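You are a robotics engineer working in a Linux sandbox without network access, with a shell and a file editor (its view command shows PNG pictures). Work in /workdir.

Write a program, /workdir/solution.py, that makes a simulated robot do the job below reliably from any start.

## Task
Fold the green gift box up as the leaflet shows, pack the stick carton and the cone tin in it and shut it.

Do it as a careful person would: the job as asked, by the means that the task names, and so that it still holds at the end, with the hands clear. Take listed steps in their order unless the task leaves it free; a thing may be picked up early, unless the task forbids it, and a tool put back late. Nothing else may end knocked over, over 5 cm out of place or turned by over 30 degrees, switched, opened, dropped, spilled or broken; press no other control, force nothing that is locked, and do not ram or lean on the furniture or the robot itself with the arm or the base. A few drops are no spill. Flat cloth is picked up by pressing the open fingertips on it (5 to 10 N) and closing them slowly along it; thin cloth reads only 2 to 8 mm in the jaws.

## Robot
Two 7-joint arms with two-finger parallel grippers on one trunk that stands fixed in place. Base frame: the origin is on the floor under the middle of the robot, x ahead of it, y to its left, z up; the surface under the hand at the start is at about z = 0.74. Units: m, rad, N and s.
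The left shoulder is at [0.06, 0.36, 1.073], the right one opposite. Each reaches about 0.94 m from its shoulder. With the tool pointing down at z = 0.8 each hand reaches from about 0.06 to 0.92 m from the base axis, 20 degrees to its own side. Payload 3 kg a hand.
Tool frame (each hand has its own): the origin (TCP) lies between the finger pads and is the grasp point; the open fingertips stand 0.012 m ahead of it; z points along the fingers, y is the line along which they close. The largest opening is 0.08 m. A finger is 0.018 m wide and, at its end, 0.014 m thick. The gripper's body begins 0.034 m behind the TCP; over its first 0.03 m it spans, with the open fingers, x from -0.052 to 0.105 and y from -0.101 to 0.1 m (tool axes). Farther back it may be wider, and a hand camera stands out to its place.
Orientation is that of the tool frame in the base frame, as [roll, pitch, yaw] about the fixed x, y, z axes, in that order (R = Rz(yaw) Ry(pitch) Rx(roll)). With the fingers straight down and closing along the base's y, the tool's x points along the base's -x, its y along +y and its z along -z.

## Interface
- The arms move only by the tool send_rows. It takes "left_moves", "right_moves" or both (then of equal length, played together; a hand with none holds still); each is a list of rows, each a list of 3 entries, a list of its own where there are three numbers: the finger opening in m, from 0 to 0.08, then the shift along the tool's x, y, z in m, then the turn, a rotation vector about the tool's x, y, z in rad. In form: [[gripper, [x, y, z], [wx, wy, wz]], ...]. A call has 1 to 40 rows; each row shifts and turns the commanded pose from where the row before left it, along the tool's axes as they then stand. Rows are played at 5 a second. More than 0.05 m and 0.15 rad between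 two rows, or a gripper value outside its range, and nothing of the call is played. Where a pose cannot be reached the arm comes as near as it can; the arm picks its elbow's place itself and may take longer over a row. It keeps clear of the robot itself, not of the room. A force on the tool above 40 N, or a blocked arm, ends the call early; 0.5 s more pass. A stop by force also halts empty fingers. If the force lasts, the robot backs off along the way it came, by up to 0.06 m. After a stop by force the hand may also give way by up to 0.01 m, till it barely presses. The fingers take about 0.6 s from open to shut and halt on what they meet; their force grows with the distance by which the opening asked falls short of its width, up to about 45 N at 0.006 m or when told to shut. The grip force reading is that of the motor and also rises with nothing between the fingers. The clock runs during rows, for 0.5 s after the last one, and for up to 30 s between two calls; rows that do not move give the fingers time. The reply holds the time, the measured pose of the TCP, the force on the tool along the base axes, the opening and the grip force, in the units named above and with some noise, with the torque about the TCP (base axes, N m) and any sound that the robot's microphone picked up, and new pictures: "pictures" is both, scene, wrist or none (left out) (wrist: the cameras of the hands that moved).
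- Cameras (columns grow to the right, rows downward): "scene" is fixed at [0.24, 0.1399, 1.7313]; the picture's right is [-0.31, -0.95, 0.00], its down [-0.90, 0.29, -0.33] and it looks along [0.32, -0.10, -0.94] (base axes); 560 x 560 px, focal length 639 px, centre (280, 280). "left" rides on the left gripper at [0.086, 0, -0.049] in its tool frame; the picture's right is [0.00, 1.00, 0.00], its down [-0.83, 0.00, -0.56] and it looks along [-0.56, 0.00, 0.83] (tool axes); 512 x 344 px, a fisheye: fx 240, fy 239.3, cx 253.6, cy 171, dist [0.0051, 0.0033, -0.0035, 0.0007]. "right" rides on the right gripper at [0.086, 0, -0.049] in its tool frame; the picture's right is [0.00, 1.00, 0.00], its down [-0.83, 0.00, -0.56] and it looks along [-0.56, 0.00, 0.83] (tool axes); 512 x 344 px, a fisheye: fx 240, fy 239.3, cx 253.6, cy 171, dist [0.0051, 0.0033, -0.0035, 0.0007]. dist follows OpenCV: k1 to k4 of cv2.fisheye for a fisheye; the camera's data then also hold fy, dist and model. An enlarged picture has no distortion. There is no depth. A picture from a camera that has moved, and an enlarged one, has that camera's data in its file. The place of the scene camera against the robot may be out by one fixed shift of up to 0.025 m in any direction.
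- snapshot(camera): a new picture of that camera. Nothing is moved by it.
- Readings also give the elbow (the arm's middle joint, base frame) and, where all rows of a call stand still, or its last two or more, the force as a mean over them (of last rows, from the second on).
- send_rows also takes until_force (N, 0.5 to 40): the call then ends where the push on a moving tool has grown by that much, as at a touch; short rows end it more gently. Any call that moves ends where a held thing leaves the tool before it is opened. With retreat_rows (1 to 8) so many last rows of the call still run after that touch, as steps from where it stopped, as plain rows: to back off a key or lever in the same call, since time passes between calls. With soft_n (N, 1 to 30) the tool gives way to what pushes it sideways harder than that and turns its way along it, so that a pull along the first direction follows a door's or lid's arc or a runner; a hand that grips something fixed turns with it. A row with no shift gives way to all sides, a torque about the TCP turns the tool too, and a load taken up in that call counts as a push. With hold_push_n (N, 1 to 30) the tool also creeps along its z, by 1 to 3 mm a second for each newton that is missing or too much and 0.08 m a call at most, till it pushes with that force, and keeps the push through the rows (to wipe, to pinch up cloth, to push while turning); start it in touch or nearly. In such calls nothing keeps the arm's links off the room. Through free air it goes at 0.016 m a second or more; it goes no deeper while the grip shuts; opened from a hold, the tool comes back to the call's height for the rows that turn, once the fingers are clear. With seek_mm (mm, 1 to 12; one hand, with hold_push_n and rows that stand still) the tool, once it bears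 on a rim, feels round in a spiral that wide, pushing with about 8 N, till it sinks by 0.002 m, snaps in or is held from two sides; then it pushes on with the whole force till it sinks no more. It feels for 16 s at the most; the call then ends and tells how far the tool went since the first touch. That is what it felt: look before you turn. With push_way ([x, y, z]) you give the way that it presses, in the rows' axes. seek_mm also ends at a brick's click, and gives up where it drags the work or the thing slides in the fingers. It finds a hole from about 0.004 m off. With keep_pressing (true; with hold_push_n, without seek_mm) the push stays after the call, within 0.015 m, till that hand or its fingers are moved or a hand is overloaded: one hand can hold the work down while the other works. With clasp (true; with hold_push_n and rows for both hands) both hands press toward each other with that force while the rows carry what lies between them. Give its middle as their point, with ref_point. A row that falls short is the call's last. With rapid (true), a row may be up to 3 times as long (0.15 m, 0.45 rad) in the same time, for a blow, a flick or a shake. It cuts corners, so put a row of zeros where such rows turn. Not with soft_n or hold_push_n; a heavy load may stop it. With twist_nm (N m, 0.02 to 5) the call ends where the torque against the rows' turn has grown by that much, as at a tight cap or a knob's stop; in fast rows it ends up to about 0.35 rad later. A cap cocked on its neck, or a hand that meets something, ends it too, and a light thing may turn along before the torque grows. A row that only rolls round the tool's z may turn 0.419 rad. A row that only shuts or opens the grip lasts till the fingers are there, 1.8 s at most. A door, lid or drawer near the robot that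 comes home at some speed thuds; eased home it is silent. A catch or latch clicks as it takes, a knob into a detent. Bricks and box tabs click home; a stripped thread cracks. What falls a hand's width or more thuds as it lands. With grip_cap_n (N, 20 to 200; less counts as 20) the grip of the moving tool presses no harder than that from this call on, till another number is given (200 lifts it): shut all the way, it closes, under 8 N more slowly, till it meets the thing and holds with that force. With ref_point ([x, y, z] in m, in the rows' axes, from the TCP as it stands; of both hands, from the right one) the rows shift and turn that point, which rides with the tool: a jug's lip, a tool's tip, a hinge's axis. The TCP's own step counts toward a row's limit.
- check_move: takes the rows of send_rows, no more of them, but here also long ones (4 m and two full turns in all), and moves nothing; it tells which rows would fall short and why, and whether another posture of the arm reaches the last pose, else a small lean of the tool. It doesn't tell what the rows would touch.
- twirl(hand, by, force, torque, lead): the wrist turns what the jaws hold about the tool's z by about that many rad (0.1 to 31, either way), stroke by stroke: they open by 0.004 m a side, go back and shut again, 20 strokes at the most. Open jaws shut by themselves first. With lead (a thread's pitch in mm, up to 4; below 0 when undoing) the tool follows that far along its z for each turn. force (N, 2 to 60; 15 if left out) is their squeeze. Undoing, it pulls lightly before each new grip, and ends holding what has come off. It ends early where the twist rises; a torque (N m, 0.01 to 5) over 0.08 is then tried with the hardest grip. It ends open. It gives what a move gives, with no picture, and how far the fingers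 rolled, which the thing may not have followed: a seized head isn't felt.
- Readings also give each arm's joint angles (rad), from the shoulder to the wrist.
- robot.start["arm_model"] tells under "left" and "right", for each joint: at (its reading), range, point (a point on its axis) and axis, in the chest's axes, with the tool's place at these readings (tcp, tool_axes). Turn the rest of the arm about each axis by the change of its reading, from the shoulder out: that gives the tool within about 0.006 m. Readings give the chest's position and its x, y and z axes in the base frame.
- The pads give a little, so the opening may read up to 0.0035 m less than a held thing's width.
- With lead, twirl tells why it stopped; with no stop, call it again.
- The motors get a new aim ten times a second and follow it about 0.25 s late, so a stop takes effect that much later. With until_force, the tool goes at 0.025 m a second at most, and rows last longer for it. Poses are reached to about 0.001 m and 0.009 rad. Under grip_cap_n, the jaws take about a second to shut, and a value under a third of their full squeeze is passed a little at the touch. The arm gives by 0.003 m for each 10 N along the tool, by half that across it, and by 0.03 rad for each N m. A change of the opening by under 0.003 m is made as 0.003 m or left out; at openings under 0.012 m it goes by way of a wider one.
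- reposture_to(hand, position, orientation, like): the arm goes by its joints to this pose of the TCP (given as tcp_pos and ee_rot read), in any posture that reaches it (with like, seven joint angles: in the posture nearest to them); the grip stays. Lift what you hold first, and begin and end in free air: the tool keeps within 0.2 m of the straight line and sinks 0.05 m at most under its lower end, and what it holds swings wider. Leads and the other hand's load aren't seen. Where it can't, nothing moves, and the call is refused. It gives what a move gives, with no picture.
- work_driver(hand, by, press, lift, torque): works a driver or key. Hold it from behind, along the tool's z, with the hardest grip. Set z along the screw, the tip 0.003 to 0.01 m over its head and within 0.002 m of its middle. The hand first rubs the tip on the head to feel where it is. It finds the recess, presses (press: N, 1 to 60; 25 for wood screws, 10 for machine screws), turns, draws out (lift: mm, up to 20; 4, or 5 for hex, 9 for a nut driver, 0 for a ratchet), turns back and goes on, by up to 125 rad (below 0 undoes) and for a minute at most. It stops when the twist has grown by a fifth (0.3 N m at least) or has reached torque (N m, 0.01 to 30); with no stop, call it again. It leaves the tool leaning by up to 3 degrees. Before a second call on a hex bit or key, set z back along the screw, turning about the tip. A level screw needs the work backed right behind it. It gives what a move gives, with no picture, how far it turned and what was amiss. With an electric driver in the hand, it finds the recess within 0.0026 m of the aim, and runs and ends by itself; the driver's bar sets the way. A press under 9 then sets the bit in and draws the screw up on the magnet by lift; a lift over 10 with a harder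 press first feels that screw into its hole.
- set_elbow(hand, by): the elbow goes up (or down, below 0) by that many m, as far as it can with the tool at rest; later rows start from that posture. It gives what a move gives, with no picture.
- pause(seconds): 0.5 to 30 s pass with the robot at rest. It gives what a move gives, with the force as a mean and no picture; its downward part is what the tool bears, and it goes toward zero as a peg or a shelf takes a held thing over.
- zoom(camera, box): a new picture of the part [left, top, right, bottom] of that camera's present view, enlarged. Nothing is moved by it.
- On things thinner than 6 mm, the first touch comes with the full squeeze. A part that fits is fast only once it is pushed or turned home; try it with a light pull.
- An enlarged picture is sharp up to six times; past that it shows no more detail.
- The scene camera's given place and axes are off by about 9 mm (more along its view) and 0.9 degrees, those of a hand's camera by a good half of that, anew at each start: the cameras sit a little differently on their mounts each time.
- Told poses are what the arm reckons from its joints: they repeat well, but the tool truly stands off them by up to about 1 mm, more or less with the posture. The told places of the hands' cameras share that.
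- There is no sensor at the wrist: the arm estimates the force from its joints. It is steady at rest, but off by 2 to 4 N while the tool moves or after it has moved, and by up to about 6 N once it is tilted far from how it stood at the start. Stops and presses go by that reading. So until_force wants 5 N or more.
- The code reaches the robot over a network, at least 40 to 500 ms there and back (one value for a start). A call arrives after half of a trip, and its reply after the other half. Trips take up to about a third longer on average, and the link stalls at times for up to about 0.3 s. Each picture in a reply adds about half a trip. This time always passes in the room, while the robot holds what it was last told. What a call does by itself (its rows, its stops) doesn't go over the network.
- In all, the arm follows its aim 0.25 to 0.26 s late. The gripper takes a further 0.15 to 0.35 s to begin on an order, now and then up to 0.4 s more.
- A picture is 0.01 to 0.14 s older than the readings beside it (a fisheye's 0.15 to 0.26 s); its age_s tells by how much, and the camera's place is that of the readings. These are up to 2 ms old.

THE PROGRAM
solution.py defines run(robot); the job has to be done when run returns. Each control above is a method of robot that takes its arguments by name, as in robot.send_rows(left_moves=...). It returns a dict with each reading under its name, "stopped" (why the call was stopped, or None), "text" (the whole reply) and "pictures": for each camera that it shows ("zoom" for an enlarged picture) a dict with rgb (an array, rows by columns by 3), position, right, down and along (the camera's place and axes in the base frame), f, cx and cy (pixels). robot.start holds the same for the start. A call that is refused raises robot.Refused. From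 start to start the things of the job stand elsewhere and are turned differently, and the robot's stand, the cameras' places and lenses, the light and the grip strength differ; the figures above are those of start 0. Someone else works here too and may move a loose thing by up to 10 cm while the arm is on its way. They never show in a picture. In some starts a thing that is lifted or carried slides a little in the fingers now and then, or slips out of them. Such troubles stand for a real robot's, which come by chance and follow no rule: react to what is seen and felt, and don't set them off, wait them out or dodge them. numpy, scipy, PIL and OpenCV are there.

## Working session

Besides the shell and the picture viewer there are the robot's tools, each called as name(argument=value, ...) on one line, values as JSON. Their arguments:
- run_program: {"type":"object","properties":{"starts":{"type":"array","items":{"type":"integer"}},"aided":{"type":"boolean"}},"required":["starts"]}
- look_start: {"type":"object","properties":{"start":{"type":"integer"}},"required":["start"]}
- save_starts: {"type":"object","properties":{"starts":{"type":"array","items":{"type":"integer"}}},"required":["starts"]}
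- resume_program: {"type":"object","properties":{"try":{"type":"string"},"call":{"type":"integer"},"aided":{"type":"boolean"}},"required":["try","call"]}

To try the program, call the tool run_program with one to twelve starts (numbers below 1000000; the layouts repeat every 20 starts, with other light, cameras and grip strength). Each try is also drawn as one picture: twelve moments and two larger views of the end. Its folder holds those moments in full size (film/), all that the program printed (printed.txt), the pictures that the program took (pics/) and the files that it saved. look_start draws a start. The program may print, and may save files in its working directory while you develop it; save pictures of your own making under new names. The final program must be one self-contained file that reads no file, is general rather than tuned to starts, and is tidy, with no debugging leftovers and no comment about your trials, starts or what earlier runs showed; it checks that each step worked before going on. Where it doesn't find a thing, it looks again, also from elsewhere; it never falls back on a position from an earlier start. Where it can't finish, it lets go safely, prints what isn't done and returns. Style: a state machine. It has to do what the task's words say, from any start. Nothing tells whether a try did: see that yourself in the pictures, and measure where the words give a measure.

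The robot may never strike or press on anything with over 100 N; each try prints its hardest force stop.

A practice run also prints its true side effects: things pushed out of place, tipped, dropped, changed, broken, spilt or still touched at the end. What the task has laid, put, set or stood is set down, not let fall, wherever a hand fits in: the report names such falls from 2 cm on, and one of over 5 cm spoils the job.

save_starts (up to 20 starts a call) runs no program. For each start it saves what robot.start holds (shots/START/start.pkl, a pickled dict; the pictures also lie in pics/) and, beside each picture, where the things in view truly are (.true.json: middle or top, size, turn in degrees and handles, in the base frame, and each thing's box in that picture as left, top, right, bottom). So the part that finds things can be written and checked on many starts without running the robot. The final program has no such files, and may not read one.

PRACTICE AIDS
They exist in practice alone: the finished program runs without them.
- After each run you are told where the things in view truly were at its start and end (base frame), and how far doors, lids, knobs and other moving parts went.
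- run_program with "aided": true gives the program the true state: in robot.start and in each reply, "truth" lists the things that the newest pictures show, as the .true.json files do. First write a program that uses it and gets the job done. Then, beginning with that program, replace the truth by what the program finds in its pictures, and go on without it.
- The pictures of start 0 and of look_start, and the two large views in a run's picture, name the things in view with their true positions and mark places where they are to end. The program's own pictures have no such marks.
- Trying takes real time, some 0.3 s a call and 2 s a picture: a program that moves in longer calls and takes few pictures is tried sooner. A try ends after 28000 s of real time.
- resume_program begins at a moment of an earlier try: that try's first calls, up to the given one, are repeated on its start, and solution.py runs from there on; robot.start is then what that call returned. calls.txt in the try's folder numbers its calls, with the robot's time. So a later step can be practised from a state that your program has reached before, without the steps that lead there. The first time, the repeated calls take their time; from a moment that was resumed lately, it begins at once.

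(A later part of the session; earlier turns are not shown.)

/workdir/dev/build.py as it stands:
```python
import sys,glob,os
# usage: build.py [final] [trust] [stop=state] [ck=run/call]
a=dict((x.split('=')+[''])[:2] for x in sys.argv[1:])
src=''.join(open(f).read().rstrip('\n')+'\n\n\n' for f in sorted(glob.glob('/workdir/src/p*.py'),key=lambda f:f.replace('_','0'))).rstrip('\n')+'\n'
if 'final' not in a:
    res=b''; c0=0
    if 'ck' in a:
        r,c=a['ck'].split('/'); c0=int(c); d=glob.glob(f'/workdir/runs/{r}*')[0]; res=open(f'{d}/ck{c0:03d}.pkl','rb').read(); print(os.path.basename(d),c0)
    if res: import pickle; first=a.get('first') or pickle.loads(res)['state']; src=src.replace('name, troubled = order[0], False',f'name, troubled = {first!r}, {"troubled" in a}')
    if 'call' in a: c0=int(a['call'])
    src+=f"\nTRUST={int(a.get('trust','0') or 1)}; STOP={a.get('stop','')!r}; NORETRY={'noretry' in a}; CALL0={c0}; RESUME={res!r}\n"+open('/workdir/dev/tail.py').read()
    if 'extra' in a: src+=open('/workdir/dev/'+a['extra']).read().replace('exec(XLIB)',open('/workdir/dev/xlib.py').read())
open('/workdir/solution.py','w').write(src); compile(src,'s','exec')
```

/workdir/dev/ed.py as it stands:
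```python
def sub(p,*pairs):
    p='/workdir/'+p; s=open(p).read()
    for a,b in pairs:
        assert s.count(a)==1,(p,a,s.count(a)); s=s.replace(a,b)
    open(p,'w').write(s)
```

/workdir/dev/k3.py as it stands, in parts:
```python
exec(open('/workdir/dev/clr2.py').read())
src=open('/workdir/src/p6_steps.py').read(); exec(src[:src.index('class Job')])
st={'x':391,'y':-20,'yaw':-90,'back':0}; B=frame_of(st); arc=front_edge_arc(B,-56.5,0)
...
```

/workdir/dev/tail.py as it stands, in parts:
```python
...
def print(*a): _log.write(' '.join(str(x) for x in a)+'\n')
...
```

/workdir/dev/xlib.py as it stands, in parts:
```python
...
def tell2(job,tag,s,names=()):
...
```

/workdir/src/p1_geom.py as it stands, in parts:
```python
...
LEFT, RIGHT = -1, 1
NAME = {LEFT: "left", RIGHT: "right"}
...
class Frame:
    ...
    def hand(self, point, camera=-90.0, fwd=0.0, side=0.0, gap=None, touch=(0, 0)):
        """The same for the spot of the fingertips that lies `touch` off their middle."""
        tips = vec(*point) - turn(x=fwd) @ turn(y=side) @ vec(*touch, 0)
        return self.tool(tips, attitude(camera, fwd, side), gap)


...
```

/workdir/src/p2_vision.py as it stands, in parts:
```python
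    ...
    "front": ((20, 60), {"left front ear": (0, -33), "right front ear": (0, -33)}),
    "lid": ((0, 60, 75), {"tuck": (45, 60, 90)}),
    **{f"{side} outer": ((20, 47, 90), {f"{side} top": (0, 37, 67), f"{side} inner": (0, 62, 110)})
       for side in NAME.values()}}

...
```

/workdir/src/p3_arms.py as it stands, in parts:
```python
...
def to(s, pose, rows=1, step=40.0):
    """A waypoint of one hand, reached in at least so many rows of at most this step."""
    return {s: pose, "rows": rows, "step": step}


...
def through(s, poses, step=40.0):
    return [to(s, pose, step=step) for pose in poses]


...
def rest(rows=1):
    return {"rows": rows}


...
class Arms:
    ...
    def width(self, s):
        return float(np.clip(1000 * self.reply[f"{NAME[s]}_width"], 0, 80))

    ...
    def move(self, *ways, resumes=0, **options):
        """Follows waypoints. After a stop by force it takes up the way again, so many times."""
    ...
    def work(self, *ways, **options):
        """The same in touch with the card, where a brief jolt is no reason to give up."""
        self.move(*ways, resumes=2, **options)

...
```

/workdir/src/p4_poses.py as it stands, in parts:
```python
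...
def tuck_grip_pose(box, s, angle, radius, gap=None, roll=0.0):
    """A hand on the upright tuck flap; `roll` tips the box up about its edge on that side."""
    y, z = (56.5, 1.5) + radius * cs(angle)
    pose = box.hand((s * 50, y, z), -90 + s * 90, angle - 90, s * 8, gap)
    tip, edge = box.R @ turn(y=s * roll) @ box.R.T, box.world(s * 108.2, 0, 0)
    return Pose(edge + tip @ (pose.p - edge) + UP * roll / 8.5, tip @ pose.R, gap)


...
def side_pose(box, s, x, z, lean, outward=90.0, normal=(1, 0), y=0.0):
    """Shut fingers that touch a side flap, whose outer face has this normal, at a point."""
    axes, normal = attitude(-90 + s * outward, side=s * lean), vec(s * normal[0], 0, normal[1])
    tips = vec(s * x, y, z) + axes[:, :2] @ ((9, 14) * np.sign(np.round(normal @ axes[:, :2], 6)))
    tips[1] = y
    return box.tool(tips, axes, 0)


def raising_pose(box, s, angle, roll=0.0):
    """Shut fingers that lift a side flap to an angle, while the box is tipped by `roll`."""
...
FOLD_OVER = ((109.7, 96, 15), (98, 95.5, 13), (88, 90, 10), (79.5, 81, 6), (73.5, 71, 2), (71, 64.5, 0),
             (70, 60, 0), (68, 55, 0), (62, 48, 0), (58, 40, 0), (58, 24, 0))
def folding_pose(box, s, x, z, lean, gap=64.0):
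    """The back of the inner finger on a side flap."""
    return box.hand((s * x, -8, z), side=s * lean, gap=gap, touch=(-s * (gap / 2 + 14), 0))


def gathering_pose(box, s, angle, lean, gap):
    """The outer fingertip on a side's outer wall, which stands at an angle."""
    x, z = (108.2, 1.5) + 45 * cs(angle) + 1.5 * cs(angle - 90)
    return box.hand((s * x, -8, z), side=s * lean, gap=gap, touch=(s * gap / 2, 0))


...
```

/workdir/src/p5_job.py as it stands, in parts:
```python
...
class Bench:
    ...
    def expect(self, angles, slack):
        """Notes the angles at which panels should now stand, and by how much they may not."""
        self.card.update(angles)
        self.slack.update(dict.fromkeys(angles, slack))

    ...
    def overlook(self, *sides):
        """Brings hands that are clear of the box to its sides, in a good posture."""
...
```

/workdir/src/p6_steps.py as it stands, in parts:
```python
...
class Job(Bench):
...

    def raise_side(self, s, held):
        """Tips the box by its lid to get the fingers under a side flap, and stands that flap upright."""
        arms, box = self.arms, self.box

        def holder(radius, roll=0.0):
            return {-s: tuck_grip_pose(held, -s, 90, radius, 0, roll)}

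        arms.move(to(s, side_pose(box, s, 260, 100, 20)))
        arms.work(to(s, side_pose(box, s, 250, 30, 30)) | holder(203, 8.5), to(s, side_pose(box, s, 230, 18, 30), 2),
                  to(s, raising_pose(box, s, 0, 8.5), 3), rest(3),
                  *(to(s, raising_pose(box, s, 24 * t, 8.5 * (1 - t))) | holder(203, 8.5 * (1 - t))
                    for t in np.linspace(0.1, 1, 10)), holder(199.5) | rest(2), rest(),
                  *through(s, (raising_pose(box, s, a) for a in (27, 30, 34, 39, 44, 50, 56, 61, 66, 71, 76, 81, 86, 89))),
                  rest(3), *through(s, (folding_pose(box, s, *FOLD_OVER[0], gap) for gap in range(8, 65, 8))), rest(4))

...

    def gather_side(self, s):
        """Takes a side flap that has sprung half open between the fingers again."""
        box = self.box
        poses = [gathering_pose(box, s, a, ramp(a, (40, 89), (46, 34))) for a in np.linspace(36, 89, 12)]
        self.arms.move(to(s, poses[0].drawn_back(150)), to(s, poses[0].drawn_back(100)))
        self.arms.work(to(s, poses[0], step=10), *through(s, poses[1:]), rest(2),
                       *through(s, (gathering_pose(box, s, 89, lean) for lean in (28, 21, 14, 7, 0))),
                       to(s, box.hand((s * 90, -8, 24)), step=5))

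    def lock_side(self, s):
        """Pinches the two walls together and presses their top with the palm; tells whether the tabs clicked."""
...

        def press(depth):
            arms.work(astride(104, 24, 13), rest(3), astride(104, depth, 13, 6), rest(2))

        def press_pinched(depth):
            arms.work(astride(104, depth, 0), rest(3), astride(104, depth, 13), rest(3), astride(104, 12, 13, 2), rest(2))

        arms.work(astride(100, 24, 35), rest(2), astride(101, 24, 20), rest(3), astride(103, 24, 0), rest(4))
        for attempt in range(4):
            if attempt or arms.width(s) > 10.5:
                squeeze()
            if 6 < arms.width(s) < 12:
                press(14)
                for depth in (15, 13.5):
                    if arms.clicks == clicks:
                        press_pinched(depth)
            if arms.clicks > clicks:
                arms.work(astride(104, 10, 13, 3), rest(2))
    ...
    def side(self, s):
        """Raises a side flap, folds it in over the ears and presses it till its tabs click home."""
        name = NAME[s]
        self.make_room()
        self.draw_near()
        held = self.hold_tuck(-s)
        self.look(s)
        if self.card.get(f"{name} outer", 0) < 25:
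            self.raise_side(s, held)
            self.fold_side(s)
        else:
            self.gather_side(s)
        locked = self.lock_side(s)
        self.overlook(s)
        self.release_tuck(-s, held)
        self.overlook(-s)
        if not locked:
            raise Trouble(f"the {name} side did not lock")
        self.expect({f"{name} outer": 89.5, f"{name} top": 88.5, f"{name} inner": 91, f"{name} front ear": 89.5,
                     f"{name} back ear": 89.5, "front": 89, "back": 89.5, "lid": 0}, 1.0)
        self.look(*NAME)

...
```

```bash
cd /workdir && python3 - <<'E'
exec(open('/workdir/dev/ed.py').read())
sub('src/p4_poses.py',("def gathering_pose(box, s, angle, lean, gap):","def gathering_pose(box, s, angle, lean, gap=48.0):"))
sub('src/p2_vision.py',('''{"tuck": (45, 60, 90)}),
    **{f"{side} outer": ((20, 47, 90), {f"{side} top": (0, 37, 67), f"{side} inner": (0, 62, 110)})
       for side in NAME.values()}}''','''{"tuck": (45, 60, 90)})}'''))
s=open('src/p6_steps.py').read()
a=s.index('    def raise_side('); b=s.index('    def gather_side(')
s=s[:a]+'''    def lift_side(self, s, held):
        """Tips the box by its lid to get the fingers under a side flap that lies flat."""
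        box = self.box

        def holder(radius, roll=0.0):
            return {-s: tuck_grip_pose(held, -s, 90, radius, 0, roll)}

        self.arms.work(to(s, side_pose(box, s, 250, 30, 30)) | holder(203, 8.5),
                       to(s, side_pose(box, s, 230, 18, 30), 2), to(s, raising_pose(box, s, 0, 8.5), 3), rest(3),
                       *(to(s, raising_pose(box, s, 24 * t, 8.5 * (1 - t))) | holder(203, 8.5 * (1 - t))
                         for t in np.linspace(0.1, 1, 10)), holder(199.5) | rest(2), rest())

    def fold_side(self, s, held):
        """Stands a side flap upright and folds it in over the ears with the back of one finger."""
        arms, box = self.arms, self.box
        arms.move(to(s, side_pose(box, s, 260, 100, 20)))
        if self.card.get(f"{NAME[s]} outer", 0) < 25:
            self.lift_side(s, held)
        else:
            arms.work(to(s, side_pose(box, s, 260, 30, 30)), to(s, raising_pose(box, s, 24), step=10))
        arms.work(*through(s, (raising_pose(box, s, a) for a in (27, 30, 34, 39, 44, 50, 56, 61, 66, 71, 76, 81, 86, 89))),
                  rest(3), *through(s, (folding_pose(box, s, *FOLD_OVER[0], gap) for gap in range(8, 65, 8))), rest(4))
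        arms.work(*through(s, (folding_pose(box, s, *spot) for spot in FOLD_OVER[1:]), step=6), rest(2))

'''+s[b:]
open('src/p6_steps.py','w').write(s)
sub('src/p6_steps.py',('''        if self.card.get(f"{name} outer", 0) < 25:
            self.raise_side(s, held)
            self.fold_side(s)
        else:
            self.gather_side(s)
''','''        if self.card.get(f"{name} inner", 0) > 25 and self.card[f"{name} outer"] > 25:
            self.gather_side(s)
        else:
            self.fold_side(s, held)
'''),
('''        for attempt in range(4):
            if attempt or''','''        caught = arms.width(s) > 6
        self.expect({f"{NAME[s]} outer": 50, f"{NAME[s]} top": 45 * caught, f"{NAME[s]} inner": 55 * caught}, 6)
        for attempt in range(4 * caught):
            if attempt or'''))
E
cat > dev/z2.py <<'E'
exec(XLIB)
def experiment(job,arms):
    job.card.update(x=478.3,y=59.1,yaw=-89.2); held=job.box; job.card.update(x=478.9,y=59.4,yaw=-88.8); box=job.box; s=RIGHT
    def holder(radius, roll=0.0): return {-s: tuck_grip_pose(held, -s, 90, radius, 0, roll)}
    A=lambda x,z,gap: box.hand((s*x,-8,z),gap=gap); T=lambda tag: tell2(job,tag,s)
    arms.aim={s:folding_pose(box,s,*FOLD_OVER[0]),**holder(199.5)}
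    arms.work(*through(s,(folding_pose(box,s,*p) for p in FOLD_OVER[1:6]),step=6),to(s,folding_pose(box,s,71,160,0),step=15))
    job.overlook(s); T('half'); job.card['right outer']=47
    job.fold_side(s,held); T('folded')
    arms.work(to(s,A(100,24,35)),rest(2),to(s,A(101,24,20)),rest(3)); T('20')
    arms.work(to(s,A(104,24,50)),rest(3),to(s,A(104,130,50))); job.overlook(s); T('sprung')
    job.gather_side(s); T('gathered')
    print(job.lock_side(s)); T('locked')
E
python3 dev/build.py ck=094_start2/175 call=184 extra=z2.py; grep "lock_side" runs/094_start2/moves.txt | sed 's/.*\(#[0-9]*\).* r .* w/\1 w/; s/ j.*//' | tr '\n' ' '
```

```text
094_start2 175
#167 w2.7 #168 w2.7 #169 w2.7 #170 w2.7 #186 w13.3 #187 w50.2 #229 w19.9 #230 w49.9 #251 w17.4 #252 w50.4 #273 w15.3 #274 w50.2 
```

resume_program(try="094_start2", call=184, aided=true)

```text
start 2: the program ran to its end; ended at 502 s after 36 calls; force stops 0; side effects: gift mailer flap is still touched; picture: runs/097_start2/film.png
truly, at the start (base frame, m): green gift box middle [0.5, 0.033, 0.741], turned 140.0 degrees; stick carton middle [0.448, 0.418, 0.749], turned -41.0 degrees; green gift box inside top [0.497, 0.03, 0.743], turned 140.0 degrees; cone tin middle [0.503, -0.359, 0.749], turned 111.0 degrees; green gift box left lid wing middle [0.48, -0.176, 0.741], turned to 0.0 degrees (shut 90.0, open 0.0); green gift box left back ear middle [0.544, -0.116, 0.741], turned to 0.0 degrees (shut 90.0, open 0.0); green gift box left inner wall middle [0.658, -0.099, 0.741], turned to 0.0 degrees (shut 90.0, open 0.0); green gift box left wall top middle [0.632, -0.078, 0.741], turned to 0.0 degrees (shut 90.0, open 0.0); green gift box left outer wall middle [0.606, -0.056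, 0.741], turned to -0.0 degrees (shut 90.0, open 0.0); green gift box right front ear middle [0.455, 0.183, 0.741], turned to -0.0 degrees (shut 90.0, open 0.0); green gift box front wall middle [0.556, 0.1, 0.741], turned to 0.0 degrees (shut 90.0, open 0.0); leaflet middle [0.832, 0.093, 0.873], turned -90.0 degrees; green gift box lid middle [0.389, -0.099, 0.741], turned to -0.0 degrees (shut 90.0, open 0.0); green gift box back wall middle [0.444, -0.033, 0.741], turned to -0.0 degrees (shut 90.0, open 0.0); green gift box tuck flap middle [0.337, -0.161, 0.741], turned to -0.0 degrees (shut 90.0, open 0.0); green gift box left front ear middle [0.655, 0.016, 0.741], turned to -0.0 degrees (shut 90.0, open 0.0)
truly, at the end (base frame, m): green gift box middle [0.477, 0.06, 0.742], turned -89.0 degrees; stick carton middle [0.447, 0.465, 0.749], turned 0.0 degrees; green gift box inside top [0.481, 0.06, 0.743], turned -89.0 degrees; cone tin middle [0.503, -0.359, 0.749], turned 111.0 degrees; green gift box tuck flap middle [0.536, 0.06, 0.939], turned to 0.2 degrees (shut 90.0, open 0.0); green gift box right lid wing middle [0.537, -0.059, 0.858], turned to 0.1 degrees (shut 90.0, open 0.0); green gift box right wall top middle [0.479, -0.045, 0.803], turned to 89.3 degrees (shut 90.0, open 0.0); green gift box right inner wall middle [0.479, -0.042, 0.773], turned to 90.1 degrees (shut 90.0, open 0.0); green gift box right outer wall middle [0.479, -0.049, 0.772], turned to 89.5 degrees (shut 90.0, open 0.0); green gift box lid middle [0.535, 0.06, 0.857], turned to 0.8 degrees (shut 90.0, open 0.0); green gift box right back ear middle [0.511, -0.045, 0.771], turned to 89.5 degrees (shut 90.0, open 0.0); green gift box left lid wing middle [0.534, 0.18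, 0.858], turned to 0.1 degrees (shut 90.0, open 0.0); green gift box front wall middle [0.421, 0.059, 0.772], turned to 89.2 degrees (shut 90.0, open 0.0); green gift box back wall middle [0.535, 0.06, 0.772], turned to 89.0 degrees (shut 90.0, open 0.0); green gift box left wall top middle [0.476, 0.165, 0.803], turned to 90.0 degrees (shut 90.0, open 0.0); green gift box left back ear middle [0.508, 0.165, 0.771], turned to 89.5 degrees (shut 90.0, open 0.0)
truly, parts that move: green gift box left lid wing turns from 90 (shut) to 0 (open) degrees: 0 at the start, 0 to 0.1 on the way, 0.1 at the end; green gift box left back ear turns from 90 (shut) to 0 (open) degrees: 0 at the start, 0 to 89.5 on the way, 89.5 at the end; green gift box left inner wall turns from 90 (shut) to 0 (open) degrees: 0 at the start, 0 to 89.4 on the way, 89.4 at the end; green gift box left wall top turns from 90 (shut) to 0 (open) degrees: 0 at the start, 0 to 90 on the way, 90 at the end; green gift box left outer wall turns from 90 (shut) to 0 (open) degrees: -0 at the start, -0 to 89.5 on the way, 89.5 at the end; green gift box right front ear turns from 90 (shut) to 0 (open) degrees: -0 at the start, -0 to 90 on the way, 89.5 at the end; green gift box front wall turns from 90 (shut) to 0 (open) degrees: 0 at the start, 0 to 89.2 on the way, 89.2 at the end; green gift box lid turns from 90 (shut) to 0 (open) degrees: -0 at the start, -0 to 1.8 on the way, 0.8 at the end
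```

```bash
cd /workdir; cut -c1-260 runs/097_start2/log.txt; sed 's/ l .* r / r /; s/ j\[.*//' runs/097_start2/moves.txt | tail -14
```

```text
[half] #190 l: e[0.2 0.6 3.4] F[-3. -1.  7.] w2.7 r: e[-0.3 -0.   0.3] F[-0.  1. -0.] w80.0 | back=88.9 rt=35.2 front=88.2 ro=47.7 rfe=85.2 box [-0.6 -1.9  2. ] yaw -0.2 tilt 0.0 tab [156.6 115.1]
[folded] #198 l: e[0.5 0.5 3.3] F[-2. -0.  7.] w2.7 r: e[-0.3 -0.7  0.5] F[-3. -0.  2.] w64.1 | ro=88.6 ri=45.0 rfe=89.4 rt=98.1 rbe=89.4 front=88.2 back=89.0 box [-0.6 -1.9  1. ] yaw -0.2 tilt 0.0 tab [64.6 13.2]
[20] #202 l: e[1.  0.1 3.4] F[-0. -1.  7.] w2.7 r: e[-0.5 -0.2  0.4] F[-3.  1.  0.] w22.1 | ri=66.8 ro=89.1 rfe=89.4 rt=95.0 rbe=89.4 front=88.2 back=89.0 box [ 0.4 -0.9  2. ] yaw -0.2 tilt 0.0 tab [82.2  3.6]
[sprung] #208 l: e[1.1 0.  3.4] F[-1. -2.  6.] w2.7 r: e[ 0.2  0.3 -0.4] F[-1. -0.  0.] w80.0 | back=89.0 ri=34.5 rt=55.0 front=88.3 ro=49.6 rfe=85.2 box [ 0.4 -1.9  2. ] yaw -0.2 tilt 0.0 tab [99.3 95.2]
[gathered] #213 l: e[0.8 0.2 3.3] F[ 1. -0.  6.] w2.7 r: e[-0.1 -0.  -0.1] F[-1.  0.  0.] w48.1 | ri=54.3 ro=87.5 rfe=89.3 rt=85.4 rbe=89.3 front=88.3 back=89.0 box [ 0.4 -1.9  1. ] yaw -0.2 tilt 0.0 tab [62.1 18. ]
  NOTE #215 497s send_rows heard: click, click
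True
[locked] #220 l: e[0.3 0.2 2.9] F[-2. -1.  7.] w2.7 r: e[ 0.4 -0.1  0.1] F[-1.  1. -1.] w50.3 | rt=89.3 ri=90.1 ro=89.5 rfe=89.5 rbe=89.5 front=89.2 back=89.0 box [-0.6 -1.9  2. ] yaw -0.2 tilt 0.0 tab [100.8   0.8]
#186 446s overlook:1007 r [ 474. -193.  222.] e[ 0.1 -0.  -0.9] F[0. 2. 0.] w80.0
#191 450s fold_side:1528 r [ 485. -213.  108.] e[ 0.1  0.2 -0.3] F[-1. -0.  1.] w0.0
#192 452s fold_side:1532 r [ 483. -158.   27.] e[ 0.  -0.2  0.3] F[-2. -0. -1.] w0.0
#194 462s fold_side:1533 r [474. -98.  96.] e[-0.  -0.3  0.8] F[-0.  0.  2.] w63.9
#195 467s fold_side:1535 r [473. -45.  36.] e[-0.7  0.3  0.5] F[-0.  3.  2.] w64.1
#199 470s experiment:1923 r [473. -42.  36.] e[-0.3  0.5  0.4] F[1. 4. 0.] w22.1
#203 473s experiment:1924 r [473. -45. 142.] e[-0.7 -0.4  0.8] F[ 1.  2. -1.] w50.0
#204 476s overlook:1007 r [ 474. -193.  222.] e[-1.2 -0.1  0.2] F[1. 0. 0.] w80.0
#209 481s gather_side:1541 r [ 475. -150.  122.] e[-0.2  0.1 -0. ] F[-0.  1.  1.] w48.0
#210 489s gather_side:1542 r [473. -31.  36.] e[-0.   0.1 -0.1] F[0. 1. 0.] w48.1
#214 494s lock_side:1563 r [473. -44.  36.] e[ 0.2 -1.8  1.6] F[-3. -3.  8.] w9.1
#215 497s press:1558 r [473. -45.  26.] e[0.3 1.  4.2] F[-4. -0. 10.] w13.1
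#216 498s lock_side:1575 r [473. -45.  22.] e[0.5 1.1 7.8] F[-6. -1. 19.] w13.3
#217 501s lock_side:1577 r [473. -45. 142.] e[-0.1 -0.4  0.1] F[ 0.  1. -1.] w50.3
```

```bash
cd /workdir && wc -l src/*.py && cat dev/build.py && ls runs | tail -8
```

```text
  213 src/p1_geom.py
  270 src/p2_vision.py
  155 src/p2b_things.py
  144 src/p3_arms.py
  186 src/p4_poses.py
  269 src/p5_job.py
  552 src/p6_steps.py
 1789 total
import sys,glob,os
# usage: build.py [final] [trust] [stop=state] [ck=run/call]
a=dict((x.split('=')+[''])[:2] for x in sys.argv[1:])
src=''.join(open(f).read().rstrip('\n')+'\n\n\n' for f in sorted(glob.glob('/workdir/src/p*.py'),key=lambda f:f.replace('_','0'))).rstrip('\n')+'\n'
if 'final' not in a:
    res=b''; c0=0
    if 'ck' in a:
        r,c=a['ck'].split('/'); c0=int(c); d=glob.glob(f'/workdir/runs/{r}*')[0]; res=open(f'{d}/ck{c0:03d}.pkl','rb').read(); print(os.path.basename(d),c0)
    if res: import pickle; first=a.get('first') or pickle.loads(res)['state']; src=src.replace('name, troubled = order[0], False',f'name, troubled = {first!r}, {"troubled" in a}')
    if 'call' in a: c0=int(a['call'])
    src+=f"\nTRUST={int(a.get('trust','0') or 1)}; STOP={a.get('stop','')!r}; NORETRY={'noretry' in a}; CALL0={c0}; RESUME={res!r}\n"+open('/workdir/dev/tail.py').read()
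    if 'extra' in a: src+=open('/workdir/dev/'+a['extra']).read().replace('exec(XLIB)',open('/workdir/dev/xlib.py').read())
open('/workdir/solution.py','w').write(src); compile(src,'s','exec')
092_start4
093_start0
093b_start19
094_start2
094_start7
095_start2
096_start2
097_start2
```

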